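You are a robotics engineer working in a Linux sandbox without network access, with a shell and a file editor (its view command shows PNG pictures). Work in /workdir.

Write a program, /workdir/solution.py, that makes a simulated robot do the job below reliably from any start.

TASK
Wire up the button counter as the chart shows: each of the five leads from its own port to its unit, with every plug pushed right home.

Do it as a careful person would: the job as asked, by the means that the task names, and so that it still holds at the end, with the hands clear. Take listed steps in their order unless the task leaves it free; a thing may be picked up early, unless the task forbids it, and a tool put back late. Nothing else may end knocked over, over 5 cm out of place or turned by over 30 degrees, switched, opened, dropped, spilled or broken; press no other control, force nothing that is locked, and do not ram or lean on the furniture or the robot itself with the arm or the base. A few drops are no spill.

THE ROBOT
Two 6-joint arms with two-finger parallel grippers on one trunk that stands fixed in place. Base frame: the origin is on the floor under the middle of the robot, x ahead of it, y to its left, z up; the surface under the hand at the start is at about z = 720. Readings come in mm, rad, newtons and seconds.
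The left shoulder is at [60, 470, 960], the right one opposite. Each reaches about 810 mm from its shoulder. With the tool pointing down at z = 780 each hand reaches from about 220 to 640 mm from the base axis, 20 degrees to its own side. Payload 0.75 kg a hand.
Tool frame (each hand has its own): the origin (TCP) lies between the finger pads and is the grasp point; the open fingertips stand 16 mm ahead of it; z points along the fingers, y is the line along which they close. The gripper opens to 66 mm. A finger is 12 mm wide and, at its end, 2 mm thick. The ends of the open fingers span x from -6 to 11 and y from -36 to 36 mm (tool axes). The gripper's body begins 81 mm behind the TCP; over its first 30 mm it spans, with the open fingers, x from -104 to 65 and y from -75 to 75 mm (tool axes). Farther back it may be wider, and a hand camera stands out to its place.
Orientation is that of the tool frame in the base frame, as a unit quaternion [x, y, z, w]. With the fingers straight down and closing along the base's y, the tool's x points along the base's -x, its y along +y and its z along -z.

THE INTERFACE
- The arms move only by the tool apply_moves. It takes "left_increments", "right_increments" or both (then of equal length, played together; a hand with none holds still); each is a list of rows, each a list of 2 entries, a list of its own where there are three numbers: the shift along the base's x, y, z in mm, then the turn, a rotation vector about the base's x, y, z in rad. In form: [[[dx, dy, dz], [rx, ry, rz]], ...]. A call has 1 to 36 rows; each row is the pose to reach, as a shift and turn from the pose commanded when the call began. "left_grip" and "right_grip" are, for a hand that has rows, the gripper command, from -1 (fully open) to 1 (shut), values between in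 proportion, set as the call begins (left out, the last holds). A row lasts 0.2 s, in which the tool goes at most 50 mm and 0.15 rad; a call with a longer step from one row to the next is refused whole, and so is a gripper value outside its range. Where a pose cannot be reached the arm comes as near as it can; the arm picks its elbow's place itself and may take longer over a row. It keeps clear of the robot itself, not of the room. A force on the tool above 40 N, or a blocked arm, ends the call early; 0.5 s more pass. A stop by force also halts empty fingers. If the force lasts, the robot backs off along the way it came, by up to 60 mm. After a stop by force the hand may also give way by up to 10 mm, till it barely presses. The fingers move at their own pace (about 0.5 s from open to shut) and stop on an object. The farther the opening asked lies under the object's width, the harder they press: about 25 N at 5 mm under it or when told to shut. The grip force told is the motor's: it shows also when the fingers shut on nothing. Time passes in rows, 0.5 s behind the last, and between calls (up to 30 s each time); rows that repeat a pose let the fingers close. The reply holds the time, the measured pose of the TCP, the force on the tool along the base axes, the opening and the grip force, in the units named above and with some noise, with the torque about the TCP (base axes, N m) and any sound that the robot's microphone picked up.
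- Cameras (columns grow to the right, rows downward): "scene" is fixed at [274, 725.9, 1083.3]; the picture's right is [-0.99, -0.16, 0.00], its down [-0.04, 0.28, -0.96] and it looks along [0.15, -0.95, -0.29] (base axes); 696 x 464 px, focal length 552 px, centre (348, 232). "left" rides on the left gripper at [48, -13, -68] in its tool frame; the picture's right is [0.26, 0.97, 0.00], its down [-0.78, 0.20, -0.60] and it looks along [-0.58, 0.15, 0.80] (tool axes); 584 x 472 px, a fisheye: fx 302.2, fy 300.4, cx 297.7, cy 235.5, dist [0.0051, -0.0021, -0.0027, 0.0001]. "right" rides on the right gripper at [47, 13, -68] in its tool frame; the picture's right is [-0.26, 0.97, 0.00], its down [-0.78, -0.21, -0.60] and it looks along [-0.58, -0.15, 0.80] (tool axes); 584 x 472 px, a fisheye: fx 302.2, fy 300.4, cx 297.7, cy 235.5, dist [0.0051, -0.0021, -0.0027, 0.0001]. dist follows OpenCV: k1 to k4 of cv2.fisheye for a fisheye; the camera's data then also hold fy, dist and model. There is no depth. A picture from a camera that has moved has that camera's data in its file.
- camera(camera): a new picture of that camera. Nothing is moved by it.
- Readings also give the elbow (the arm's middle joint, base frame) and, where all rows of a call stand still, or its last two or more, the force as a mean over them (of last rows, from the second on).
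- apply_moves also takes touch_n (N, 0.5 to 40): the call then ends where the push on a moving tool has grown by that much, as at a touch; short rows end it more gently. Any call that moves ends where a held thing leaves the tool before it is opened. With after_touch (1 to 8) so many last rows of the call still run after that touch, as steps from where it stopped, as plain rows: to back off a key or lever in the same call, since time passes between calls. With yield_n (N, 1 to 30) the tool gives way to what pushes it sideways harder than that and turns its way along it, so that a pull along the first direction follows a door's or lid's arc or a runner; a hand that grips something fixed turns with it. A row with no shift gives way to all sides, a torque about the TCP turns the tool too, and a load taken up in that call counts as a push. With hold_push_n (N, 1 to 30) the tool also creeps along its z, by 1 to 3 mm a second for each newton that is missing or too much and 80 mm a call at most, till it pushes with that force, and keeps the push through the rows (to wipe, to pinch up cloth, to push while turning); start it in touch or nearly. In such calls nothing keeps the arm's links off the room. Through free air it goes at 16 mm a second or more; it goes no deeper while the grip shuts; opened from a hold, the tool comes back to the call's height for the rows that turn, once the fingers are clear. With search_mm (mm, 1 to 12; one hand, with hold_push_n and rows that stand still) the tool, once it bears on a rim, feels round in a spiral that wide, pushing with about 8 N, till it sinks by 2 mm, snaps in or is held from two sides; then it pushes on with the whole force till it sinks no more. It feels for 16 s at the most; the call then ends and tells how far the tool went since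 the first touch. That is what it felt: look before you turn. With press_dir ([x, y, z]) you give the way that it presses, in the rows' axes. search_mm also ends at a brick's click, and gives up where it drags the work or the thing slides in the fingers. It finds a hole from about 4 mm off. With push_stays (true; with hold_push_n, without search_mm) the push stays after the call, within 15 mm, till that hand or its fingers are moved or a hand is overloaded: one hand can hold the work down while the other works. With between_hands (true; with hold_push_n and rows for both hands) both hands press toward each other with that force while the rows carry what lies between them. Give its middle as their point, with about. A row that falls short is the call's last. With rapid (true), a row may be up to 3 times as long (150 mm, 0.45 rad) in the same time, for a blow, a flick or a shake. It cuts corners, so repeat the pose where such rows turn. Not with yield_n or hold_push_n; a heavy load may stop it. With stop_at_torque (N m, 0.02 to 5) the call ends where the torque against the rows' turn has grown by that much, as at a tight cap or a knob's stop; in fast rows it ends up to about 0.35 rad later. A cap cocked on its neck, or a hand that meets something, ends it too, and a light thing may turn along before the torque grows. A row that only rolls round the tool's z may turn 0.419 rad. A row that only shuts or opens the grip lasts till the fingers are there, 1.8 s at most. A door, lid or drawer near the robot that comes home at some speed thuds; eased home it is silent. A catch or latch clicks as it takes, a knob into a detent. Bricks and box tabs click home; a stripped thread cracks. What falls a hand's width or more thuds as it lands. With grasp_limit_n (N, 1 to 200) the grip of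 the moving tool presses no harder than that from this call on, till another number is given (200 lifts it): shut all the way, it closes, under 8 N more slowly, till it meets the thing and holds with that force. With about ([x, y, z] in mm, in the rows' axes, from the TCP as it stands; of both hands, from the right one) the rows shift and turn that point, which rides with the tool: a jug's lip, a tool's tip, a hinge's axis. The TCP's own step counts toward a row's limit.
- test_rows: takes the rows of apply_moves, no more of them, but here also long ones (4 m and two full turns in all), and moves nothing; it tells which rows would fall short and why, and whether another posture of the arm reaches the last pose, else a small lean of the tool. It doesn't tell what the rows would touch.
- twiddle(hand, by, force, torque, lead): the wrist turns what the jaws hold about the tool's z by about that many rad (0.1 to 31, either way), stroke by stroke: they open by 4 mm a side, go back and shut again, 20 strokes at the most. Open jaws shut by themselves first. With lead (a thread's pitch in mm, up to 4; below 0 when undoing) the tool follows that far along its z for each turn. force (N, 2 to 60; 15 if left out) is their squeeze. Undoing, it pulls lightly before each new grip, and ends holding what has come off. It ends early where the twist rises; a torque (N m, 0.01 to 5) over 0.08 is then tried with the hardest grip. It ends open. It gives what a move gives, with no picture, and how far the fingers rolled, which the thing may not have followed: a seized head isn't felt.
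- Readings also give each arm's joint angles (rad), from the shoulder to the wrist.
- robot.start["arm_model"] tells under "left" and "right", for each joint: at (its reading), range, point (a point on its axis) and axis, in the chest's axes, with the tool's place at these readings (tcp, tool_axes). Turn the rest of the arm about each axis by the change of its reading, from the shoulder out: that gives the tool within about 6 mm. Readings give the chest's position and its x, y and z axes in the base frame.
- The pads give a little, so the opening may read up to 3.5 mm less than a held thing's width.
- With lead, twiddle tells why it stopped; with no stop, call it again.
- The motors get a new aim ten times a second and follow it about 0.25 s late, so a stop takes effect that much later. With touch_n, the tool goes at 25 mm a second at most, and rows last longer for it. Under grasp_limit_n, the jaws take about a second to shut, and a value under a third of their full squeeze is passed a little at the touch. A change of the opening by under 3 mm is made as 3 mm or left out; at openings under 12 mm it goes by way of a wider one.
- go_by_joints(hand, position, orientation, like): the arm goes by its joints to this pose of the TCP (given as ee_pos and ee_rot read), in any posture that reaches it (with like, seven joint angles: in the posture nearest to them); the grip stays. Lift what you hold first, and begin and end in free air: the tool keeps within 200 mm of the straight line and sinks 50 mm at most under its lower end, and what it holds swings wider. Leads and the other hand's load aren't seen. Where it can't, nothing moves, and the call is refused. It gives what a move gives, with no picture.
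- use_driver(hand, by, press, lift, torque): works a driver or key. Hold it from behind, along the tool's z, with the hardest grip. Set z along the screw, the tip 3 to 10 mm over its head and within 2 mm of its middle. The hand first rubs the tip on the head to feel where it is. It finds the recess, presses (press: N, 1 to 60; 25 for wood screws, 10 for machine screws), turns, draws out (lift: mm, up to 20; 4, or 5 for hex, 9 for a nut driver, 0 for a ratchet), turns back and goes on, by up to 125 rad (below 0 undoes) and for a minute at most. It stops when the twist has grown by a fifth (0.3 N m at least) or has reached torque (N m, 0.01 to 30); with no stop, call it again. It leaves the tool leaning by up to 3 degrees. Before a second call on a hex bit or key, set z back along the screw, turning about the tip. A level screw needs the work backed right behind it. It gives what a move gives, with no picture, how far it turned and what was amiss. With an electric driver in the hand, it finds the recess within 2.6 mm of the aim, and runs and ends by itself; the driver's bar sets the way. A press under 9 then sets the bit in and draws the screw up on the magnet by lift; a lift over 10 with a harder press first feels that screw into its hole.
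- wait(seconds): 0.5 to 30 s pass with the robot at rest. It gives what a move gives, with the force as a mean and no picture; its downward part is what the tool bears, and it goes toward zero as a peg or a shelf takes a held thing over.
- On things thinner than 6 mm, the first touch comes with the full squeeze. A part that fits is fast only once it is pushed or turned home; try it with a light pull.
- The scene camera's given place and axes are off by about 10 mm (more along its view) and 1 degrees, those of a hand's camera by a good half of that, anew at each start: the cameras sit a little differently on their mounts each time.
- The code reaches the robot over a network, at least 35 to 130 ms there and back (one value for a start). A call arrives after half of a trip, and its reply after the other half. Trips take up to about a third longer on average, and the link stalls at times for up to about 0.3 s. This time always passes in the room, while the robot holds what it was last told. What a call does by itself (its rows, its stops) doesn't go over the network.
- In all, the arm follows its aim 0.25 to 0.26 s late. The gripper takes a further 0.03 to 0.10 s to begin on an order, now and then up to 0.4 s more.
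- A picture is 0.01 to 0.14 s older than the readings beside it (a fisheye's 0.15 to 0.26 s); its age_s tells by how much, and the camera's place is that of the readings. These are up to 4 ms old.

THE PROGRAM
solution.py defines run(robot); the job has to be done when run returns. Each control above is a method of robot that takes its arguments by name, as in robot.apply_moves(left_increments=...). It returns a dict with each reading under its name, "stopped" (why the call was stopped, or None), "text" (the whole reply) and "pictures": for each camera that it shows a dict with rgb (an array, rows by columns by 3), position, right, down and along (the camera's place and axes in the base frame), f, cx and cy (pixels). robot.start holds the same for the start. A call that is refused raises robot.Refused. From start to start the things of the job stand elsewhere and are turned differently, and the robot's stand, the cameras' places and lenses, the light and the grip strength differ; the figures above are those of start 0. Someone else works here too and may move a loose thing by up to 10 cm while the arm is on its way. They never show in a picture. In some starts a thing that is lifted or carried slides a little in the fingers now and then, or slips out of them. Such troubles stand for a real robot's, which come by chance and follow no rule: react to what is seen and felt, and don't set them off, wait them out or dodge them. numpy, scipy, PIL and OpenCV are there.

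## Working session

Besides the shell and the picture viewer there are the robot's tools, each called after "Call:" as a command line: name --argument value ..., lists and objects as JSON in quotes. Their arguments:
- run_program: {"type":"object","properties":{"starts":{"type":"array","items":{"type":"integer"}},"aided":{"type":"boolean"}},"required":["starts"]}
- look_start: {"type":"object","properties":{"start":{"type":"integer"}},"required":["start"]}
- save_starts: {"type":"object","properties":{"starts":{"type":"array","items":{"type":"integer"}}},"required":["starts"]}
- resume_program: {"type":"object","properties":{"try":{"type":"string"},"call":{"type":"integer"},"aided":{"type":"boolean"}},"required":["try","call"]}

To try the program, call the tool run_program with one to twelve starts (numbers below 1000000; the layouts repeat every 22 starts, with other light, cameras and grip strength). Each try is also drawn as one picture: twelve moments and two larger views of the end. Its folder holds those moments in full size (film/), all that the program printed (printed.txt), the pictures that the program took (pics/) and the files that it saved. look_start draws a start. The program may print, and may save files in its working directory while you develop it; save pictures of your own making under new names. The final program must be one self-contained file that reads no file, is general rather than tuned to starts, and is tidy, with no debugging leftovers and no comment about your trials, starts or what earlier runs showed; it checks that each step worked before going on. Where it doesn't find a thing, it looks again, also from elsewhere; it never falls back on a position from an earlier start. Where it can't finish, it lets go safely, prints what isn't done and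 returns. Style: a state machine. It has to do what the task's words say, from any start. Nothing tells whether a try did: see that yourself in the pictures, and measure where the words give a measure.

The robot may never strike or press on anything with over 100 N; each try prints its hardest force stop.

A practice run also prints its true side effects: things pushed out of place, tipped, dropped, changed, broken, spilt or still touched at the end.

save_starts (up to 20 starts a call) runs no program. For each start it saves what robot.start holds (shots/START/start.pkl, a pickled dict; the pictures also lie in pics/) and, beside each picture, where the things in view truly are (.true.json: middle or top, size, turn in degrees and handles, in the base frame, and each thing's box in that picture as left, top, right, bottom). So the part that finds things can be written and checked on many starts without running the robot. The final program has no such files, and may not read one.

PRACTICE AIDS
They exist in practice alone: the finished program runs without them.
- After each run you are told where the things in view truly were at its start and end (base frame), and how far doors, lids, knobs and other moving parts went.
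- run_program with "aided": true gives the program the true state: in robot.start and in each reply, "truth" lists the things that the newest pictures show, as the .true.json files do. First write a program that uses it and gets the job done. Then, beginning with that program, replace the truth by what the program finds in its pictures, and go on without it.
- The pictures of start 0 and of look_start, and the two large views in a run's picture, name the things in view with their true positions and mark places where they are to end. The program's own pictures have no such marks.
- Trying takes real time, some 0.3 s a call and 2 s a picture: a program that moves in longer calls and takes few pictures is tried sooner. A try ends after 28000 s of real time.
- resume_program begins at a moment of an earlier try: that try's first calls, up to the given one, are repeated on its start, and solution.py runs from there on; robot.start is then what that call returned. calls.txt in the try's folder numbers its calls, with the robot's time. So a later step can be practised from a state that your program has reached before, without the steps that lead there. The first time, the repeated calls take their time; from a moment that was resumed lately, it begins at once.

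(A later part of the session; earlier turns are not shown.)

```bash
cd /workdir && grep -v '^      F' runs/016_start17/log.txt | grep -v '^      call' | cut -c1-200 | sed -n 95,300p
```

```text
 378 choose   -> grasp ('red', [-213.6, -98.3, -39.8, -88.1, -0.7, -2.6], '1.98', 'right', (15, 18, 0, 0, 0.7), 'FEEDER', [-1.1, -0.3, 0.0, -0.1, -0.7])
 378 grasp    -> present w 12.1 held err [ 0.8  0.1  0.3  0.3 -0.1] roll 15 pads [-17.3   0.   -0.3]
 386 present  -> enter w 11.9 held err [ 0.2 -0.1 -0.2 -0.5 -0.4] roll 15 pads [-16.9   0.7   0.7]
 388 enter    -> push 
 394 push     -> release 
      gap FEEDER 20.6 [-19.7  40.   -0.4   0.   -1.    0. ]
 402 release  -> <lambda> 
 407 reseat   -> push 
 411 push     -> release 
      gap FEEDER 10.0 [-9.7 39.9  0.4 -1.   1.   0. ]
 419 release  -> <lambda> 
 424 reseat   -> push 
 428 push     -> release 
      gap FEEDER 9.6 [-9.7 39.9  0.4 -1.   1.   0. ]
 436 release  -> <lambda> 
 441 reseat   -> push 
 445 push     -> release 
      gap FEEDER 9.4 [-9.7 39.9  0.4 -1.   1.   0. ]
 453 release  -> <lambda> 
 458 reseat   -> push 
 462 push     -> release 
      gap FEEDER 8.5 [-8.7 39.9  0.4 -1.   1.   0. ]
 470 release  -> <lambda> 
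 475 reseat   -> push 
 479 push     -> release 
      gap FEEDER 7.5 [-7.7 39.9  0.4 -1.   1.   0. ]
 487 release  -> <lambda> 
 492 reseat   -> push 
 496 push     -> release 
      gap FEEDER 6.6 [-6.7 39.9  0.4 -1.   1.   0. ]
 504 release  -> <lambda> 
 509 reseat   -> push 
 513 push     -> release 
      gap FEEDER 5.1 [-4.7 39.9  0.4 -1.   1.   0. ]
 521 release  -> <lambda> 
 526 reseat   -> push 
 530 push     -> release 
      gap FEEDER 3.0 [-3.7 39.9  0.4 -1.   1.   0. ]
 538 release  -> <lambda> 
 543 reseat   -> push 
 547 push     -> release 
      gap FEEDER 2.0 [-1.7 39.9  0.4 -1.   1.   0. ]
 555 release  -> <lambda> 
 560 reseat   -> push 
 564 push     -> release 
      gap FEEDER 0.4 [-0.7 40.   0.4  0.   1.   0. ]
 567 release  -> survey 
 572 survey   -> choose bla(-241,-330,-87) bla(-275,278,93) yel(-73,-207,-96) yel(-35,138,83)
 572 choose   -> inspect ('yellow', [-34.1, 154.4, -39.6, 83.3, -0.5, -1.1], '1.78', 'right', (15, 34, -18, 0, 0.7), 'START', [-0.7, -0.5, 0.1, -0.7, -0.5])
 572 inspect  -> survey 
 574 survey   -> choose bla(-241,-330,-87) bla(-275,278,93) yel(-73,-207,-96) yel(-36,138,81)
 577 choose   -> inspect ('black', [-241.3, -345.9, -40.2, -87.4, -0.3, -1.8], '1.93', 'right', (11, 18, 0, 0, 0.7), 'battery', [-0.5, -0.9, -0.6, -0.4, -0.3])
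 577 inspect  -> choose 
 580 choose   -> grasp ('black', [-241.3, -345.5, -39.8, -87.4, -0.8, -2.8], '1.97', 'right', (11, 18, 0, 0, 0.7), 'battery', [-0.5, -0.5, -0.1, -0.4, -0.8])
 580 grasp    -> choose w 33.0 held err [-0.2 23.5 89.3 -0.4  0.1] roll 15 pads [-19.6   0.   -1.9]
 588 choose   -> inspect ('yellow', [-33.8, 154.4, -39.8, 81.6, 0.6, -2.4], '1.74', 'right', (20, 34, -18, 0, 0.7), 'START', [0.1, -0.6, -0.4, -2.4, 0.6])
 588 inspect  -> survey 
 590 survey   -> choose bla(-242,-329,-87) bla(-275,278,93) yel(-73,-207,-96) yel(-36,138,82)
 593 choose   -> inspect ('black', [-276.1, 294.5, -39.9, 93.4, 1.3, 5.5], '1.90', 'left', (15, 18, 10, 0, 0.7), 'POWER', [-1.7, 1.5, -0.6, 0.4, 1.3])
 593 inspect  -> choose 
 595 choose   -> grasp ('black', [-274.4, 294.0, -40.5, 93.3, 1.3, -1.3], '1.86', 'left', (15, 18, 10, 0, 0.7), 'POWER', [0.0, 1.0, -1.2, 0.3, 1.3])
 595 grasp    -> choose w 29.8 held err [ 16.1 -23.6  80.6   2.1  -0. ] roll 15 pads [-19.6   0.   -1.9]
 603 choose   -> inspect ('black', [-241.3, -345.5, -39.8, -87.4, -0.8, -2.8], '1.97', 'right', (20, 18, 0, 0, 0.7), 'battery', [-0.5, -0.5, -0.1, -0.4, -0.8])
 603 inspect  -> choose 
 606 choose   -> grasp ('black', [-241.4, -346.1, -40.2, -87.6, 0.1, -3.0], '1.92', 'right', (20, 18, 0, 0, 0.7), 'battery', [-0.6, -1.1, -0.7, -0.6, 0.1])
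 606 grasp    -> choose w 33.0 held err [ 0.5 32.5 89.7 -0.7 -0.2] roll 15 pads [-19.6   0.   -1.9]
 614 choose   -> inspect ('yellow', [-34.2, 154.7, -39.9, 82.8, 0.1, -1.4], '1.76', 'right', (11, 34, -18, 0, 0.7), 'START', [-0.7, -0.3, -0.4, -1.2, 0.1])
 614 inspect  -> choose 
 616 choose   -> grasp ('yellow', [-36.1, 151.7, -41.8, 82.2, 2.6, 1.8], '1.66', 'right', (11, 34, -18, 0, 0.7), 'START', [-2.4, -3.2, -2.9, -1.8, 2.6])
 616 grasp    -> present w 11.7 held err [  3.    2.2 -25.3  -3.7  47.4] roll 15 pads [-15.1   0.    7.5]
 624 present  -> set_down w 11.7 held err [ 15.2   0.7 -35.8  -1.7  80.8] roll 0 pads [-15.1   0.    7.5]
 626 set_down -> survey 
 632 survey   -> choose bla(-242,-330,-87) bla(-273,278,93) yel(-65,-103,-83)! yel(-123,-81,-108)!
 634 choose   -> inspect ('yellow', [-63.6, -119.4, -39.7, -83.2, 0.5, 4.0], '1.92', 'right', (15, 11, 0, 0, 0.7), 'start key', [-4.5, -1.2, -0.3, -8.2, 0.5])
 634 inspect  -> choose 
 636 choose   -> grasp ('yellow', [-63.6, -120.5, -41.0, -83.7, 2.1, -5.4], '1.87', 'right', (15, 4, 0, 0, 5.2), None, [-4.6, -2.3, -2.0, -8.7, 2.1])
 636 grasp    -> set_down w 10.9 held err [-15.8 -10.1  -0.3 -36.   -0.6] roll 0 pads [-18.2   0.    2.9]
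 644 set_down -> survey 
 650 survey   -> choose bla(-242,-330,-87) bla(-273,278,93) yel(-92,-86,-106)! yel(-157,-64,-132)!
 652 choose   -> inspect ('yellow', [-96.6, -101.9, -38.8, -106.7, -1.8, 11.0], '1.74', 'right', (15, 11, 0, 0, 0.7), 'start key', [19.0, -31.5, 1.1, 88.5, -2.0])
 652 inspect  -> choose 
 654 choose   -> grasp ('yellow', [-97.8, -106.5, -40.9, -105.1, 1.5, -2.7], '1.92', 'right', (15, 4, 0, 0, 5.2), None, [18.3, -36.3, -1.8, 89.8, 1.5])
 654 grasp    -> set_down w 10.9 held err [ 19.9 -34.3   0.5  86.   -0.7] roll 0 pads [-16.9   0.    2. ]
 662 set_down -> survey 
 668 survey   -> choose bla(-273,278,93) bla(-242,-330,-87) yel(-87,-119,-102)! yel(-206,-1,173)!
 674 choose   -> inspect ('yellow', [-90.9, -135.3, -40.0, -102.8, 2.0, 4.6], '1.96', 'right', (15, 11, 0, 0, 0.7), 'start key', [22.1, -32.7, -0.1, 87.0, 1.7])
 674 inspect  -> choose 
 676 choose   -> inspect ('yellow', [-224.2, 1.9, -38.7, 176.0, -2.4, 10.5], '1.78', 'right', (15, 18, 0, 0, 0.7), 'START', [-59.3, 4.3, -1.6, -179.0, -2.4])
 676 inspect  -> choose 
 679 choose   -> grasp ('yellow', [-222.6, 1.6, -38.1, 175.9, -2.5, 14.8], '1.76', 'right', (15, 18, 0, 0, 0.7), 'START', [-57.7, 4.0, -1.0, -179.1, -2.5])
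 679 grasp    -> choose w 26.4 held err [-38.3   2.2  55.7 179.  -14.4] roll 0 pads [-16.9   0.    2. ]
 688 choose   -> inspect ('yellow', [-222.6, 1.6, -38.1, 175.9, -2.5, 14.8], '1.76', 'right', (11, 18, 0, 0, 0.7), 'START', [-57.8, 5.0, -1.0, 178.9, -2.5])
 688 inspect  -> choose 
 690 choose   -> grasp ('yellow', [-223.1, -0.4, -38.8, 177.1, -0.7, 14.3], '1.77', 'right', (11, 18, 0, 0, 0.7), 'START', [-58.4, 2.8, -2.1, -179.9, -0.7])
 690 grasp    -> choose w 26.4 held err [ -43.5   -0.4   55.8 -180.   -14.1] roll 0 pads [-16.9   0.    2. ]
 699 choose   -> inspect ('yellow', [-223.1, -0.4, -38.8, 177.1, -0.7, 14.3], '1.77', 'right', (20, 18, 0, 0, 0.7), 'START', [-58.4, 3.3, -2.1, 179.1, -0.7])
 699 inspect  -> choose 
 701 choose   -> grasp ('yellow', [-91.4, -136.4, -40.2, -99.9, 0.8, -3.4], '1.91', 'right', (15, 4, 0, 0, 5.2), None, [22.4, -34.0, -0.0, 90.0, 0.8])
 701 grasp    -> set_down w 10.9 held err [ 21.8 -36.8   1.1  93.4  -0.3] roll 0 pads [-17.3   0.    2.4]
 710 set_down -> survey 
 716 survey   -> choose bla(-242,-330,-87) bla(-273,278,93) yel(-105,-200,-92)! yel(-166,98,99)!
 722 choose   -> inspect ('yellow', [-106.7, -216.0, -40.6, -92.7, 2.3, 2.9], '1.96', 'right', (15, 18, 0, 0, 0.7), 'start key', [27.2, -30.4, -0.7, 88.1, 2.1])
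 722 inspect  -> choose 
 724 choose   -> inspect ('yellow', [-169.4, 114.4, -38.4, 99.3, -3.0, 0.8], '1.88', 'right', (15, 26, 0, 0, 0.7), 'START', [-8.4, 56.0, -1.2, -177.7, -3.0])
 724 inspect  -> choose 
 727 choose   -> grasp ('yellow', [-169.7, 117.3, -38.8, 98.4, -0.7, 15.5], '1.76', 'right', (15, 26, 0, 0, 0.7), 'START', [-8.4, 58.9, -2.1, -178.6, -0.7])
 727 grasp    -> choose w 26.2 held err [  -6.    30.    58.  -179.9  -21.5] roll 0 pads [-17.3   0.    2.4]
 736 choose   -> inspect ('yellow', [-169.7, 117.3, -38.8, 98.4, -0.7, 15.5], '1.76', 'right', (11, 26, 0, 0, 0.7), 'START', [-8.4, 58.8, -2.1, 179.4, -0.7])
 736 inspect  -> choose 
 738 choose   -> grasp ('yellow', [-171.7, 117.5, -39.0, 100.2, -0.9, 13.1], '1.79', 'right', (11, 26, 0, 0, 0.7), 'START', [-10.8, 58.9, -2.3, -178.8, -0.9])
 738 grasp    -> choose w 26.2 held err [  -6.6   34.5   57.4 -179.4  -21.9] roll 0 pads [-17.3   0.    2.4]
 747 choose   -> inspect ('yellow', [-171.7, 117.5, -39.0, 100.2, -0.9, 13.1], '1.79', 'right', (20, 26, 0, 0, 0.7), 'START', [-9.8, 57.9, -2.3, -178.8, -0.9])
 747 inspect  -> choose 
 749 choose   -> grasp ('yellow', [-171.5, 119.3, -38.7, 100.3, -1.8, 15.2], '1.77', 'right', (20, 26, 0, 0, 0.7), 'START', [-9.7, 59.7, -1.7, -178.7, -1.8])
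 749 grasp    -> choose w 26.2 held err [  -6.6   29.2   59.  -179.2  -21.4] roll 0 pads [-17.3   0.    2.4]
 758 choose   -> inspect ('black', [-274.4, 294.0, -40.5, 93.3, 1.3, -1.3], '1.86', 'left', (11, 18, 10, 0, 0.7), 'POWER', [0.0, 1.0, -1.2, 0.3, 1.3])
 758 inspect  -> choose 
 761 choose   -> grasp ('black', [-274.5, 294.2, -40.5, 93.3, 1.5, -0.8], '1.87', 'left', (11, 18, 10, 0, 0.7), 'POWER', [0.0, 1.3, -1.3, 0.3, 1.5])
 761 grasp    -> choose w 29.8 held err [ 15.6 -23.   83.6  -1.  -13.2] roll 0 pads [-17.3   0.    2.4]
 769 choose   -> grasp ('yellow', [-106.9, -216.2, -40.4, -90.1, 0.3, -2.9], '1.87', 'right', (15, 4, 0, 0, 5.2), None, [27.6, -34.2, -0.1, 91.8, 0.5])
 769 grasp    -> set_down w 10.9 held err [ 26.9 -27.6   1.4  82.6  -1. ] roll 0 pads [-18.2   0.    3.7]
 778 set_down -> survey 
 784 survey   -> choose bla(-273,278,93) bla(-241,-335,-87) yel(-150,100,95)! yel(-188,-176,-125)!
 790 choose   -> inspect ('yellow', [-197.4, -189.3, -39.8, -125.7, 1.1, 2.0], '1.88', 'right', (15, 18, -10, 0, 0.7), 'start key', [7.7, -38.4, 0.8, 86.2, 0.7])
 790 inspect  -> choose 
 792 choose   -> inspect ('black', [-241.0, -351.2, -39.6, -87.6, 0.2, 2.3], '1.65', 'right', (15, 18, 0, 0, 0.7), 'battery', [-0.3, -6.2, -0.1, -0.6, 0.2])
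 792 inspect  -> choose 
 794 choose   -> grasp ('black', [-241.3, -345.8, -39.9, -87.4, -0.4, -2.5], '1.96', 'right', (15, 18, 0, 0, 0.7), 'battery', [-0.5, -0.8, -0.4, -0.4, -0.4])
 794 grasp    -> choose w 33.0 held err [ -0.4  28.5  91.3  -0.3 -13.8] roll 0 pads [-18.2   0.    3.7]
 802 choose   -> inspect ('black', [-274.5, 294.2, -40.5, 93.3, 1.5, -0.8], '1.87', 'left', (20, 18, 10, 0, 0.7), 'POWER', [0.0, 1.3, -1.3, 0.3, 1.5])
 802 inspect  -> choose 
 805 choose   -> grasp ('black', [-274.6, 294.0, -40.6, 93.6, 1.9, 0.1], '1.86', 'left', (20, 18, 10, 0, 0.7), 'POWER', [-0.1, 1.0, -1.4, 0.6, 1.9])
 805 grasp    -> choose w 29.8 held err [ 16.5 -29.1  81.3  -1.9 -13.3] roll 0 pads [-18.2   0.    3.7]
 813 choose   -> grasp ('yellow', [-198.9, -190.1, -41.3, -121.5, 3.1, -1.9], '1.90', 'right', (15, 4, 0, 0, 5.2), None, [7.1, -39.7, -1.2, 90.1, 3.1])
 813 grasp    -> set_down w 10.9 held err [  6.1 -42.2   1.8  91.   -0.6] roll 0 pads [-18.6   0.    1.7]
 822 set_down -> survey 
 828 survey   -> choose bla(-241,-330,-87) bla(-273,278,93) yel(-119,-161,-116)! yel(-151,101,100)!
 830 choose   -> inspect ('yellow', [-126.2, -175.4, -40.2, -116.5, 1.8, 3.3], '1.90', 'right', (15, 18, -10, 0, 0.7), 'start key', [12.7, -38.2, 0.2, 87.3, 1.4])
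 830 inspect  -> choose 
 832 choose   -> grasp ('yellow', [-127.6, -176.2, -41.5, -113.6, 4.0, -3.4], '1.87', 'right', (15, 4, 0, 0, 5.2), None, [11.9, -39.3, -1.5, 89.9, 4.0])
 832 grasp    -> set_down w 11.1 held err [ 10.5 -43.4   1.2 101.9   1.1] roll 0 pads [-16.9   0.    2.8]
 840 set_down -> survey 
 846 survey   -> choose bla(-241,-330,-86) bla(-273,278,93) yel(-188,-174,-128)! yel(-144,96,98)!
 852 choose   -> inspect ('yellow', [-198.2, -187.1, -39.8, -128.7, 1.9, 2.7], '1.93', 'right', (11, 11, -10, 0, 0.7), 'start key', [5.3, -39.4, 0.6, 87.1, 1.6])
 852 inspect  -> choose 
 854 choose   -> grasp ('yellow', [-200.0, -187.5, -41.4, -124.9, 3.8, -2.7], '1.92', 'right', (11, 18, -10, 0, 0.7), 'start key', [4.2, -40.3, -1.4, 90.6, 3.9])
 854 grasp    -> present w 11.1 held err [  7.  -12.4   0.6  29.1  -5.6] roll 0 pads [-14.1   0.    1.3]
 862 present  -> enter w 11.1 held err [27.3 26.4 -1.  78.   0.7] roll 0 pads [-14.4   1.2   1.9]
 864 enter    -> push 
 872 push     -> release 
      gap start key None [ -59.7 -140.9  -37.   120.     2.     0. ]
 878 release  -> survey 
 883 survey   -> choose bla(-273,278,93) bla(-242,-335,-86) yel(-52,-153,-67)! yel(-153,97,107)!
 885 choose   -> inspect ('yellow', [-46.5, -167.8, -39.2, -67.4, -1.5, 13.7], '1.94', 'right', (15, 11, 0, 0, 0.7), 'start key', [25.6, -52.0, -1.3, 172.6, 0.5])
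 885 inspect  -> choose 
 887 choose   -> grasp ('yellow', [-46.8, -167.2, -39.0, -64.4, 0.1, 13.9], '1.89', 'right', (15, 11, 0, 0, 0.7), 'start key', [25.9, -51.1, -1.6, 175.6, 2.1])
 887 grasp    -> present w 11.1 held err [34.8 -9.3  2.2 78.5 -2. ] roll 0 pads [-17.1   0.   -1.4]
 895 present  -> enter w 11.1 held err [25.5 26.1  1.1 80.6 -0.2] roll 0 pads [-18.1   1.3  -1.3]
 897 enter    -> push 
 906 push     -> release 
      gap start key 4.7 [ -31.9 -174.8    1.3 -151.     1.     0. ]
 913 release  -> <lambda> 
 918 reseat   -> push 
 922 push     -> release 
      gap start key 4.2 [ -26.3 -179.     0.3 -128.     1.     0. ]
 929 release  -> <lambda> 
 934 reseat   -> push 
 938 push     -> release 
      gap start key -0.4 [ -25.  -176.2    1.3 -144.     1.     0. ]
 945 release  -> survey 
 950 survey   -> choose bla(-243,-328,-87) bla(-273,278,93) yel(-149,99,93)!
 952 choose   -> inspect ('black', [-242.4, -344.4, -40.5, -87.5, 1.6, -2.1], '1.99', 'right', (11, 18, 0, 0, 0.7), 'battery', [-1.6, 0.6, -1.3, -0.5, 1.6])
 952 inspect  -> choose 
 954 choose   -> grasp ('black', [-241.4, -345.7, -39.8, -87.4, -1.0, -2.5], '1.95', 'right', (11, 18, 0, 0, 0.7), 'battery', [-0.6, -0.8, -0.1, -0.4, -1.0])
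 954 grasp    -> choose w 33.0 held err [ 0.7 23.4 92.3 -0.6 -5.1] roll 0 pads [-19.7   0.   -1.6]
 962 choose   -> inspect ('black', [-274.6, 294.0, -40.6, 93.6, 1.9, 0.1], '1.86', 'left', (15, 18, 10, 0, 0.7), 'POWER', [-0.1, 1.0, -1.4, 0.6, 1.9])
 962 inspect  -> choose 
 965 choose   -> grasp ('black', [-274.8, 294.1, -40.4, 93.4, 1.6, -0.3], '1.85', 'left', (15, 18, 10, 0, 0.7), 'POWER', [-0.3, 1.1, -1.2, 0.4, 1.6])
 965 grasp    -> choose w 29.8 held err [ 15.8 -22.6  84.    1.4  -5.1] roll 0 pads [-19.7   0.   -1.6]
 973 choose   -> inspect ('black', [-241.4, -345.7, -39.8, -87.4, -1.0, -2.5], '1.95', 'right', (20, 18, 0, 0, 0.7), 'battery', [-0.6, -0.8, -0.1, -0.4, -1.0])
 973 inspect  -> choose 
 976 choose   -> grasp ('black', [-241.6, -345.7, -40.4, -87.6, 0.9, -3.7], '1.95', 'right', (20, 18, 0, 0, 0.7), 'battery', [-0.8, -0.7, -1.0, -0.6, 0.9])
 976 grasp    -> choose w 33.0 held err [-0.3 32.6 91.6 -0.4 -4.9] roll 0 pads [-19.7   0.   -1.6]
 984 choose   -> inspect ('black', [-274.8, 294.1, -40.4, 93.4, 1.6, -0.3], '1.85', 'left', (5, 4, 0, 0, 5.2), None, [-0.3, 1.1, -1.2, 0.4, 1.6])
 984 inspect  -> choose 
 987 choose   -> grasp ('black', [-274.4, 294.0, -40.1, 93.1, 0.3, -0.5], '1.94', 'left', (5, 4, 0, 0, 5.2), None, [0.1, 1.1, -0.6, 0.1, 0.3])
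 987 grasp    -> choose w 32.8 held err [-3.8 13.  84.   0.2  7.7] roll 0 pads [-19.7   0.   -1.6]
 995 choose   -> inspect ('yellow', [-150.9, 115.4, -39.9, 93.9, -0.1, -1.4], '1.47', 'left', (5, 4, 0, 0, 5.2), None, [-5.0, 59.3, -3.4, 179.9, -0.1])
 995 inspect  -> choose 
 997 choose   -> grasp ('yellow', [-149.8, 112.0, -38.2, 93.0, -1.3, -14.9], '1.65', 'left', (11, 4, 0, 0, 5.2), None, [-3.8, 55.9, -1.4, 179.0, -1.3])
 997 grasp    -> choose w 27.5 held err [ -6.8  58.1  55.1 179.8   7.4] roll 0 pads [-19.7   0.   -1.6]
1006 choose   -> inspect ('black', [-274.4, 294.0, -40.1, 93.1, 0.3, -0.5], '1.94', 'left', (11, 18, 10, 0, 0.7), 'POWER', [0.1, 1.1, -0.6, 0.1, 0.3])
1006 inspect  -> choose 
1008 choose   -> grasp ('black', [-274.7, 294.2, -40.5, 93.4, 1.5, -0.7], '1.87', 'left', (11, 18, 10, 0, 0.7), 'POWER', [-0.2, 1.2, -1.2, 0.4, 1.5])
1008 grasp    -> choose w 29.6 held err [ 15.4 -19.7  84.6   0.6  -5.1] roll 0 pads [-19.7   0.   -1.6]
1016 choose   -> inspect ('yellow', [-149.8, 112.0, -38.2, 93.0, -1.3, -14.9], '1.65', 'left', (5, 4, 0, 0, 5.2), None, [-5.8, 55.9, -1.9, 178.9, -2.3])
1016 inspect  -> choose 
1018 choose   -> grasp ('yellow', [-146.9, 112.8, -38.0, 91.8, -0.7, -15.6], '1.94', 'right', (15, 26, 0, 0, 0.7), 'START', [-2.6, 56.7, -1.8, 177.8, -1.7])
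1018 grasp    -> choose w 26.2 held err [  0.   32.   54.9 179.6 -12.9] roll 0 pads [-19.7   0.   -1.6]
1028 choose   -> inspect ('yellow', [-146.9, 112.8, -38.0, 91.8, -0.7, -15.6], '1.94', 'right', (20, 26, 0, 0, 0.7), 'START', [-2.1, 56.7, -1.3, 178.8, -0.7])
1028 inspect  -> choose 
1030 choose   -> grasp ('yellow', [-148.0, 115.8, -39.7, 93.5, 0.7, 10.0], '1.79', 'right', (20, 26, 0, 0, 0.7), 'START', [-3.7, 59.7, -3.3, -179.5, 0.7])
1030 grasp    -> choose w 26.0 held err [ -0.1  30.2  58.2 179.7 -13.3] roll 0 pads [-19.7   0.   -1.6]
1039 choose   -> inspect ('yellow', [-148.0, 115.8, -39.7, 93.5, 0.7, 10.0], '1.79', 'right', (15, 26, 0, 0, 0.7), 'START', [-2.2, 60.7, -3.3, 179.5, 0.7])
1039 inspect  -> choose 
1041 choose   -> grasp ('yellow', [-150.2, 114.1, -38.9, 95.4, -1.6, 9.2], '1.78', 'right', (11, 26, 0, 0, 0.7), 'START', [-4.8, 59.0, -2.0, -178.6, -1.6])
```

```bash
cd /workdir && grep -v '^      call' runs/016_start17/log.txt | cut -c1-200 | sed -n 1,175p | grep -E '^      F|enter|push|reseat'
```

```text
  46 present  -> enter w 11.9 held err [-1.2  0.8 -0.4  0.5  0.5] roll 0 pads [-18.7   0.5   0.2]
      F 4 from -2.0 [-0.5 -0.6] to 0.2 [ 0.  -0.1] err [-1.1  0.6 -2.   0.8  3.1] [-7.7  2.5 -0.4]  
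      F 8 from 0.2 [ 0.  -0.1] to 1.0 [ 0.4 -0.8] err [-0.3 -0.  -2.8  0.6  3.1] [-12.1   3.   -0.9]  
      F 9 from 1.0 [ 0.4 -0.8] to 1.0 [ 0.4 -1. ] err [-0.2  1.  -1.9  0.6  3.2] [-11.9   2.4  -0.9]  
      F 0 from 1.0 [ 0.4 -1. ] to 2.7 [ 0.  -1.2] err [-0.6 -0.4 -1.7  0.7  2. ] [-0.4  0.3 -1.8]  
  48 enter    -> present 
  57 present  -> enter w 11.9 held err [ 0.2  0.2 -0.6  0.2  0.3] roll 0 pads [-19.5   0.6  -0.2]
      F 4 from -1.6 [0.5 0.4] to 1.3 [0.6 0.5] err [ 0.  -0.3 -1.   0.2  0.1] [-6.4  1.8  1.8]  
      F 8 from 1.3 [0.6 0.5] to 3.4 [-0.4  0.1] err [ 0.1 -0.3 -0.4 -0.1 -0.2] [-8.2 -0.3 -1.9]  
      F 9 from 3.4 [-0.4  0.1] to 4.6 [-0.3  0.2] err [ 0.3 -0.2 -0.3 -0.3  0. ] [-11.6   2.4  -1.2]  
  59 enter    -> push 
      F 13 from 4.6 [-0.3  0.2] to 8.1 [-0.3  0.6] err [ 0.8 -0.2  0.1 -0.2 -0.4] [-10.9   0.2  -4.4]  
      F 17 from 8.1 [-0.3  0.6] to 9.4 [-0.2  0.1] err [ 0.1  0.4 -0.4  0.7 -0.1] [-20.5   2.1  -1.3]  
      F 21 from 9.4 [-0.2  0.1] to 10.6 [-0.5  0.1] err [ 0.3 -0.4 -0.4 -0.3 -0.1] [-22.6   1.3  -1.7]  
      F 25 from 10.6 [-0.5  0.1] to 14.6 [-0.3  1.2] err [ 0.3  0.3  0.7  0.9 -2.6] [-24.6   0.9  -3.2] snap 
  66 push     -> release 
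  88 present  -> enter w 16.0 held err [-0.7 -0.5 -0.3  0.1  1.8] roll 0 pads [-15.9   0.2  -2.1]
      F 4 from -3.9 [-0.3 -0. ] to 1.6 [0.4 1.1] err [-0.2  0.3  0.5  0.2 -1.9] [-9.1 -1.6  1.4]  
      F 8 from 1.6 [0.4 1.1] to 2.9 [0.4 1.1] err [-0.9  0.3  0.   0.1 -1.2] [-12.9  -0.8   1.2]  
      F 9 from 2.9 [0.4 1.1] to 3.2 [0.5 0.9] err [-0.6  0.4  0.3  0.1 -1.9] [-16.4  -1.4   3.7]  
      F 0 from 3.2 [0.5 0.9] to 3.1 [0.2 1. ] err [-0.7  0.1  0.4  0.1 -1.6] [-6.4 -0.3  3.7]  
  90 enter    -> present 
 102 present  -> enter w 16.0 held err [-0.2  0.2 -0.8 -0.1  1.7] roll 0 pads [-16.2   0.5  -2. ]
      F 4 from -4.0 [-0.5 -0.3] to 1.9 [-0.6  0.3] err [ 0.1  0.3  0.2  0.1 -1. ] [-7.5 -1.   1.6]  
      F 8 from 1.9 [-0.6  0.3] to 3.4 [-0.2  0.5] err [-0.4 -0.3  0.  -0.   0. ] [-11.8  -0.7   2.1]  
      F 9 from 3.4 [-0.2  0.5] to 4.4 [-0.1  0.4] err [-0.4 -0.2  0.3 -0.2 -0.9] [-15.9  -1.5   2.3]  
      F 0 from 4.4 [-0.1  0.4] to 4.3 [-0.2  0.5] err [-0.5 -0.3  0.4  0.2 -0.6] [-6.  -1.8  3.9]  
 104 enter    -> present 
 113 present  -> enter w 16.0 held err [ 0.1 -0.9 -1.2 -0.2  0.8] roll 0 pads [-16.2   0.5  -1.7]
      F 4 from -2.3 [0.1 0.7] to 1.6 [0.4 1.3] err [-0.2 -0.1  0.7 -0.8 -1.9] [-8.3 -2.2  0.4]  
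      F 8 from 1.6 [0.4 1.3] to 2.8 [0.4 1.1] err [ 0.   0.3  0.5  0.1 -1.9] [-12.2  -0.5  -1.3]  
      F 9 from 2.8 [0.4 1.1] to 3.4 [0.1 1. ] err [-0.3 -0.   0.4  0.1 -1.9] [-15.3  -2.4   0.9]  
      F 0 from 3.4 [0.1 1. ] to 3.5 [-0.2  1.1] err [-0.3 -0.7  0.5 -0.9 -1.7] [-7.  -0.5  4.2]  
 115 enter    -> present 
 124 present  -> enter w 16.0 held err [ 0.2 -0.4 -0.6 -0.9  0.8] roll 0 pads [-16.3   0.6  -1.4]
      F 4 from -3.5 [ 0.2 -1.6] to 2.3 [ 0.3 -0.3] err [-0.5  0.2 -0.8  0.  -0. ] [-7.7 -0.6  0.9]  
      F 8 from 2.3 [ 0.3 -0.3] to 3.7 [ 0.1 -0.2] err [-0.1  0.  -0.7  0.   0.1] [-13.4  -2.1   2.5]  
      F 9 from 3.7 [ 0.1 -0.2] to 4.9 [-0.  -0.2] err [ 0.1 -0.1 -0.7 -0.1  0.3] [-16.2  -2.    1.2]  
 126 enter    -> push 
      F 13 from 4.9 [-0.  -0.2] to 5.1 [ 0.1 -0.3] err [ 0.3 -0.  -0.8 -0.1  0.3] [-19.9  -2.    2.1]  
      F 17 from 5.1 [ 0.1 -0.3] to 7.4 [ 0.3 -0.3] err [-0.4  0.2 -1.3 -0.2  1. ] [-20.   -0.3  -2.1]  
      F 21 from 7.4 [ 0.3 -0.3] to 9.5 [ 0.4 -0.3] err [ 0.7  0.3 -0.8 -0.1 -0.1] [-25.1   0.8  -1. ] snap 
 133 push     -> release 
 155 present  -> enter w 16.0 held err [-0.9 -0.7 -0.4 -0.6  0.5] roll 0 pads [-16.1   0.6   1.7]
      F 4 from -3.2 [ 0.2 -0.4] to 0.4 [-0.3  0.4] err [-1.4 -0.8  0.4 -1.  -0.9] [-9.5 -4.3  0.6]  
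      F 8 from 0.4 [-0.3  0.4] to 1.9 [-0.5  0.6] err [-0.9 -0.9  0.1 -0.9  0.1] [-11.9  -3.8  -0.3]  
      F 9 from 1.9 [-0.5  0.6] to 2.4 [-0.4  0.5] err [-0.4 -0.9  0.  -1.   0.1] [-16.   -4.9   0.9]  
      F 0 from 2.4 [-0.4  0.5] to 2.3 [-0.6  0.7] err [-0.5 -1.1  0.7 -1.  -0.9] [-5.1 -3.4  0. ]  
 157 enter    -> present 
 169 present  -> enter w 16.0 held err [-0.6 -0.7 -0.8 -0.4  0.4] roll 0 pads [-16.5   0.7   2.1]
      F 4 from -4.2 [ 0.1 -0.4] to 1.5 [-1.   1.2] err [-0.2 -0.4  0.  -1.1 -2.7] [-8.7 -5.1  0.7]  
      F 8 from 1.5 [-1.   1.2] to 3.2 [-0.8  1.3] err [ 0.4 -1.2  1.1 -1.1 -3. ] [-10.8  -1.9   1.1]  
      F 9 from 3.2 [-0.8  1.3] to 3.7 [-0.6  1.3] err [-0.1 -1.1  1.1 -0.9 -2.9] [-16.3  -6.5   2.1]  
      F 0 from 3.7 [-0.6  1.3] to 3.4 [-0.8  1.4] err [-0.3 -1.2  0.2 -1.  -2.8] [-5.7 -2.7  1.1]  
 171 enter    -> present 
 180 present  -> enter w 16.0 held err [ 0.2 -0.8 -0.4 -0.9  0.4] roll 0 pads [-16.8   0.7   2.4]
      F 4 from -2.9 [-1.3  0.9] to 0.5 [-0.6  2. ] err [ 0.7 -0.6 -1.5 -0.5  0.4] [-8.8 -2.5  1.6]  
      F 8 from 0.5 [-0.6  2. ] to 0.6 [-0.3  1.9] err [ 0.8 -0.3 -0.6 -0.4  0.4] [-13.6  -3.7   2.9]  
      F 9 from 0.6 [-0.3  1.9] to 0.7 [-0.1  1.9] err [ 0.9 -0.1 -0.6 -0.3  0.4] [-17.5  -6.8   2.7]  
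      F 0 from 0.7 [-0.1  1.9] to 0.8 [-0.2  1.5] err [ 0.  -0.2 -1.  -0.3  0.3] [-2.9 -1.3  0.6]  
 182 enter    -> present 
 200 present  -> enter w 16.0 held err [ 0.1 -0.7 -0.8 -0.4 -0. ] roll 0 pads [-17.    0.8   2.7]
      F 4 from -2.7 [ 0.2 -1.4] to 1.7 [-1.3 -0.5] err [ 0.9 -0.7 -1.  -1.1  0. ] [-7.5 -2.9  1.4]  
      F 8 from 1.7 [-1.3 -0.5] to 3.4 [-0.8 -0.3] err [ 0.6 -0.2 -0.8 -0.9  0.1] [-14.5  -5.7   1.7]  
      F 9 from 3.4 [-0.8 -0.3] to 4.3 [-0.7 -0.3] err [ 0.5 -0.7 -0.8 -0.1  0.1] [-15.3  -5.8   1.5]  
      F 0 from 4.3 [-0.7 -0.3] to 4.1 [-1.  -0.2] err [ 0.3 -1.  -0.7 -0.3  0.1] [-5.7 -3.7  3.1]  
 202 enter    -> present 
 217 present  -> enter w 16.0 held err [ 0.6 -0.8 -0.7 -1.   0.2] roll 0 pads [-17.2   0.8   2.8]
      F 4 from -2.5 [1.4 0.1] to 2.5 [-0.4  1.1] err [ 0.7 -0.9 -0.1 -0.9 -3.2] [-7.7 -4.1  1.4]  
      F 8 from 2.5 [-0.4  1.1] to 3.7 [-0.3  1.1] err [ 0.9 -0.8  0.4 -1.  -4.1] [-13.5  -5.3   2.5]  
      F 9 from 3.7 [-0.3  1.1] to 4.5 [-0.5  1.1] err [ 0.8 -0.9  0.3 -0.9 -4. ] [-15.7  -6.1   3.9]  
 219 enter    -> push 
      F 13 from 4.5 [-0.5  1.1] to 5.0 [-0.4  1. ] err [ 1.3 -0.8  0.3 -0.9 -3.9] [-16.7  -2.3   1.9]  
      F 17 from 5.0 [-0.4  1. ] to 5.6 [-0.3  0.9] err [ 0.9 -0.7  0.2 -0.8 -4. ] [-20.2  -2.2   0.9]  
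      F 21 from 5.6 [-0.3  0.9] to 5.8 [-0.2  0.7] err [ 1.1 -0.7 -0.1 -0.7 -3.8] [-27.7  -4.5   2.1]  
      F 25 from 5.8 [-0.2  0.7] to 6.0 [-0.1  0.8] err [ 1.3 -0.5  0.1 -0.9 -3.9] [-30.   -4.3  -0.4]  
      F 29 from 6.0 [-0.1  0.8] to 5.9 [-0.6  1.1] err [ 1.1 -1.   0.4 -0.9 -3.9] [-2.1 -2.2  4.9]   the arm was blocked; the comm
      F 33 from 5.9 [-0.6  1.1] to 19.7 [-1.8  9.6] err [13.9 -1.3  9.5  0.4 -4.4] [ 1.1  1.5 -0.9]   the arm was blocked; the comm
 226 push     -> release 
 237 reseat   -> push 
      F 13 from 6.1 [ 1.6 -0.1] to 6.4 [ 1.5 -0.2] err [ 0.6  1.4 -1.1  1.7  1.1] [-15.9  -3.7  -2.6]  
      F 17 from 6.4 [ 1.5 -0.2] to 6.6 [ 1.4 -0.3] err [ 0.8  1.3 -1.2  1.5  1.2] [-20.1  -3.6  -2.4]  
      F 21 from 6.6 [ 1.4 -0.3] to 9.4 [0.7 0.9] err [0.6 1.1 0.4 0.4 0.1] [-20.5  -3.1  -5.9] snap 
 241 push     -> release 
 260 present  -> enter w 12.1 held err [ 0.1  0.7 -0.6  0.4  1. ] roll 0 pads [-17.6   0.9  -1.6]
      F 4 from -3.0 [-0.1  0.2] to 2.2 [0.4 1.3] err [-0.1  0.2  0.2 -0.   0.7] [-6.5  0.8  1.6]  
      F 8 from 2.2 [0.4 1.3] to 8.6 [0.2 2.9] err [ 0.4  0.   2.   0.3 -1.9] [-5.9 -0.5 -3.4]  
 262 enter    -> push 
      F 13 from 8.6 [0.2 2.9] to 12.0 [0.4 3.8] err [ 0.7  0.9  3.2  1.1 -3.6] [-16.8   2.   -1.9]  
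      F 17 from 12.0 [0.4 3.8] to 12.3 [0.4 3.6] err [ 1.   0.8  3.   1.1 -3.2] [-24.8   1.9  -1.6]  
      F 21 from 12.3 [0.4 3.6] to 12.5 [0.3 3.5] err [ 1.2  0.7  2.9  1.  -3.2] [-30.6   2.5   0.9]  
      F 25 from 12.5 [0.3 3.5] to 12.7 [0.5 3.4] err [ 0.5  0.9  2.8  1.2 -3.1] [-32.2   1.8  -0.5]  
      F 29 from 12.7 [0.5 3.4] to 13.2 [0.4 3.4] err [ 0.9  0.8  2.8  1.  -3.2] [-35.1   2.4  -2.8]  
      F 33 from 13.2 [0.4 3.4] to 15.2 [0.3 4.1] err [ 2.9  0.7  3.5  1.  -3.5] [-37.6   1.3  -3.8]  
      F 35 from 15.2 [0.3 4.1] to 16.6 [0.2 4.4] err [ 4.3  0.6  4.8  0.8 -3.6] [1.9 0.5 0. ]  the force on the tool passed i
      F 35 from 16.6 [0.2 4.4] to 17.7 [0.  4.6] err [ 4.5 -0.2  4.4  0.1 -2.9] [0.8 0.3 0. ]  the force on the tool passed i
 271 push     -> release 
 284 reseat   -> push 
      F 13 from 13.2 [ 0.6 -0.4] to 18.7 [1.7 2.1] err [ 0.4  1.5  2.2  0.2 -1.8] [-9.1  0.3 -4.7]  
      F 17 from 18.7 [1.7 2.1] to 19.1 [1.6 2.1] err [ 0.8  1.4  1.2  0.2 -1.5] [-22.    1.3  -4.2]  
      F 21 from 19.1 [1.6 2.1] to 19.8 [1.3 2.3] err [ 0.5  1.1  1.4  0.3 -1.5] [-26.8   3.6  -2.5]  
      F 25 from 19.8 [1.3 2.3] to 20.6 [1.4 2.2] err [ 0.3  1.2  1.3  0.3 -1.5] [-29.4   3.6  -4.8]  
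      F 29 from 20.6 [1.4 2.2] to 21.7 [0.9 2.3] err [ 0.4  0.7  1.4  0.2 -1.5] [-32.7   2.5  -5.6]  
      F 33 from 21.7 [0.9 2.3] to 24.3 [1.2 2.9] err [ 1.   1.   2.   0.3 -1.9] [-34.3   2.1  -8.3]  
      F 35 from 24.3 [1.2 2.9] to 44.5 [ 1.8 14.3] err [14.2  1.6 14.4  0.5 -4.4] [-27.5  -0.7  -6.2] snap 
 288 push     -> release 
 325 present  -> enter w 12.1 held err [ 0.7 -0.  -1.3 -0.4 -0.7] roll 15 pads [-16.4   0.9   0.7]
      F 4 from -2.5 [ 0.3 -0.1] to 2.3 [-1.3 -0.1] err [ 1.  -0.3 -1.1 -0.2 -1. ] [-8.3 -5.1  0.3]  
      F 8 from 2.3 [-1.3 -0.1] to 4.0 [-0.6 -0.4] err [ 1.7 -0.1 -1.4 -0.9 -1. ] [-8.6 -2.6 -3.2]  
      F 9 from 4.0 [-0.6 -0.4] to 6.3 [-0.5 -0.5] err [ 1.   0.  -1.5 -1.1 -1.1] [-7.8  0.4 -1.9]  
 327 enter    -> push 
      F 13 from 6.3 [-0.5 -0.5] to 9.5 [-0.5 -0.5] err [ 1.2  0.  -0.6 -0.8 -1.1] [-15.   -4.   -1.2]  
      F 17 from 9.5 [-0.5 -0.5] to 10.8 [-0.5 -0.5] err [ 1.5  0.1 -1.5 -1.2 -1.1] [-17.   -0.1  -1.3]  
      F 21 from 10.8 [-0.5 -0.5] to 10.8 [-0.8 -0.3] err [ 1.5 -0.3 -1.4 -0.9 -1.1] [-2.1 -2.7  1.3]   the arm was blocked; the comm
      F 25 from 10.8 [-0.8 -0.3] to 11.0 [-0.8 -0.1] err [ 0.7 -0.8 -0.6 -0.5 -1.8] [-2.3 -4.   2.2]   the arm was blocked; the comm
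      F 29 from 11.0 [-0.8 -0.1] to 11.1 [-0.6 -0.2] err [ 0.8 -0.6 -0.7 -0.3 -1.6] [-2.9 -3.9  2.5]   the arm was blocked; the comm
      F 33 from 11.1 [-0.6 -0.2] to 11.3 [-0.5 -0.1] err [ 1.  -0.5 -0.6 -0.7 -1.7] [-3.3 -3.9  1.2]   the arm was blocked; the comm
      F 35 from 11.3 [-0.5 -0.1] to 11.3 [-0.5  0. ] err [ 1.  -0.5 -0.5 -0.7 -1.7] [-2.6 -3.6  1.4]   the arm was blocked; the comm
      F 35 from 11.3 [-0.5  0. ] to 11.3 [-0.5 -0.1] err [ 1.  -0.5 -0.6 -0.8 -1.5] [-2.  -3.1 -0.2]   the arm was blocked; the comm
 334 push     -> release 
 347 reseat   -> push 
      F 13 from 8.9 [-0.1  0.3] to 9.3 [0.6 0.3] err [-1.   0.6 -0.2  0.   0. ] [-12.3   1.3  -0.7]  
      F 17 from 9.3 [0.6 0.3] to 9.5 [0.9 0.3] err [-0.8  0.9 -0.2 -0.1  0.1] [-15.7   2.3  -1.3]  
      F 21 from 9.5 [0.9 0.3] to 9.4 [0.4 0.5] err [-0.9  0.4  0.  -0.4  0.1] [-2.8 -3.6  1.9]   the arm was blocked; the comm
      F 25 from 9.4 [0.4 0.5] to 10.7 [0.4 1.6] err [-0.6  0.9  1.1  0.8 -2. ] [-1.6 -3.1 -1.2]   the arm was blocked; the comm
      F 29 from 10.7 [0.4 1.6] to 10.8 [0.3 1.4] err [-0.5  0.8  0.9  0.7 -1.8] [-3.1 -4.3  1.8]   the arm was blocked; the comm
      F 33 from 10.8 [0.3 1.4] to 10.9 [0.3 1.5] err [-0.4  0.8  0.9  0.8 -1.7] [-2.5 -4.   1.8]   the arm was blocked; the comm
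```

```bash
cd /workdir && tail -3 runs/016_start17/log.txt | cut -c1-200; cat exp.py | head -60; sed -n 388,402p runs/016_start17/calls.txt | cut -c1-200; nproc; free -g | head -2
```

```text
1143 choose   -> None ('black', [-241.5, -346.1, -40.2, -87.6, 0.3, -3.1], '1.92', 'right', (15, 18, 0, 0, 0.7), 'battery', [-0.7, -1.2, -0.8, -0.6, 0.3])
      call 1144 miss 6.1 [-216.3 -326.7  173.2] [-0.4  0.9 -1. ]  
END calls 1144 cpu 98 grasps 60 missing ['POWER', 'battery', 'START']
from core import *
from devrun import *
PORTS={'blue':(194.8,80),'red':(344,40),'black':(0,-374.2),'green':(-40,-267.6),'yellow':(-80,-167.8)}
LEN={'blue':(56,14),'yellow':(56,14),'red':(72,30),'black':(52,10),'green':(51,9)}
TOUR={'right':[(-110,-40,60,0,42),(-90,-60,40,75,25),(-90,-150,60,5,35),(-80,-40,40,-45,25),(-70,-10,20,10,35),(-70,-270,60,-10,25)],
      'left':[(-110,130,60,-15,42),(-90,110,40,-75,25),(-80,200,70,-5,38),(-80,110,40,30,30),(-70,100,20,-10,38),(-70,300,60,-10,35)]}
def show(p): return np.r_[p[:3,3],Rotation.from_matrix(p[:3,:3]).as_euler('ZYX',degrees=True)].round(1)
def park(a): a.move(hand_pose(-220,70+a.sign*400,170,0,5),pace=44)
def tour(rig):
    park(rig.arms[1])
    for a in rig.arms:
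        for p in TOUR[a.side]:
            T=hand_pose(*p); a.move(T,pace=44); e=untwist(inv(T)@a.pose)
            pic=a.look(); c0=a.camera(pic); n=rig.sight(pic); d=untwist(inv(c0)@a.camera(pic))
            log(a.side,p,'strain %.2f'%a.strain(T),'err',e[:3].round(1),n,d[:3].round(1),np.degrees(d[3:]).round(1))
        park(a)
    b=rig.board[:3,3]; O=np.array([496.7+50*round((b[0]-497)/50),50*round(b[1]/50),765.5]); log('board',b,heading(rig.board),O)
    return O
def plugs(truth,O,c):
    out=[]
    for t in truth:
        if t['name']==c+' plug':
            L,pin=LEN[c]; out.append(shift(*(np.array(t['centre'])-O))@turn(t['yaw']+90,90-t['tilt'])@shift(L/2-pin))
    return out
def grip(lean,roll=0,back=17,deep=11): return shift(-back)@turn(0,0,roll)@turn(0,180-lean)@shift(0,0,-deep)
K=np.array([75,200,200,60,80,40.])
def push(a,pose,point,F,rows=3):
    q=a.posture(pose)[0]; _,ax,pt=a.linkage.forward(q)
    tau=np.cross(ax,apply(a.rig.board,point)-pt)@a.rig.board[:3,0]*F/1000
    way=np.sign(a.posture(shift(2)@pose)[0]-q)
    lag=tau/K+0.85*a.PLAY*way
    t=np.linspace(0,1,rows+1)[1:,None].tolist()+[[1]]
    return a._run(a.angles+(q-a.angles)*t,a.lag+(lag-a.lag)*t)
def near(r,O,c,at): return min(plugs(r.truth,O,c),key=lambda p:np.linalg.norm(p[:3,3]-at[:3,3]))
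def low(lean,clear): # depth along the tool at which the tips clear the table by so much
    l=np.radians(lean); return (17.7*np.cos(l)+8.98*np.sin(l)-6+clear)/np.cos(l)
def fetch(r,rig,O,a,c,guess,lean=24,back=15):
    a.move(hand_pose(guess[0]-80,guess[1],200,0,5),pace=44,opening=66); a.look()
    ps=plugs(r.truth,O,c); ps=[p for p in ps if p[2,3]<-25]
    P=min(ps,key=lambda p:np.linalg.norm(p[:2,3]-guess)); log('==',c,show(P))
    P=shift(P[0,3],P[1,3],LYING)@turn(heading(P)); T=P@grip(lean,back=back,deep=low(lean,0.7)); log('strain',a.strain(T))
    a.move(shift(z=50)@T,opening=40); rig.sight(a.look())
    a.move(shift(z=20)@T,opening=28); a.look(); a.move(shift(z=10)@T); a.move(T); log('down',(a.pose[:3,3]-T[:3,3]),a.force,r.extra())
    a.stay(2,opening=0); log('shut',a.width,a.squeeze,(a.pose[:3,3]-T[:3,3]),a.force); a.look()
    H=inv(a.pose)@P; H[1,3]=0; G=inv(H)
    a.move(shift(z=60)@T); a.look(); log('held',show(inv(a.pose@inv(G))@near(r,O,c,a.pose)))
    return G
388 544.1 s camera
389 545.7 s apply_moves
390 545.9 s camera
391 547.2 s apply_moves
392 548.4 s apply_moves
393 549.6 s apply_moves
394 550.9 s apply_moves
395 552.3 s apply_moves
396 553.5 s apply_moves
397 554.9 s apply_moves
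398 556.8 s apply_moves
399 558.8 s apply_moves
400 560.8 s apply_moves
401 562.7 s apply_moves
402 564.6 s apply_moves
2
               total        used        free      shared  buff/cache   available
Mem:               3           0           3           0           0           3
```

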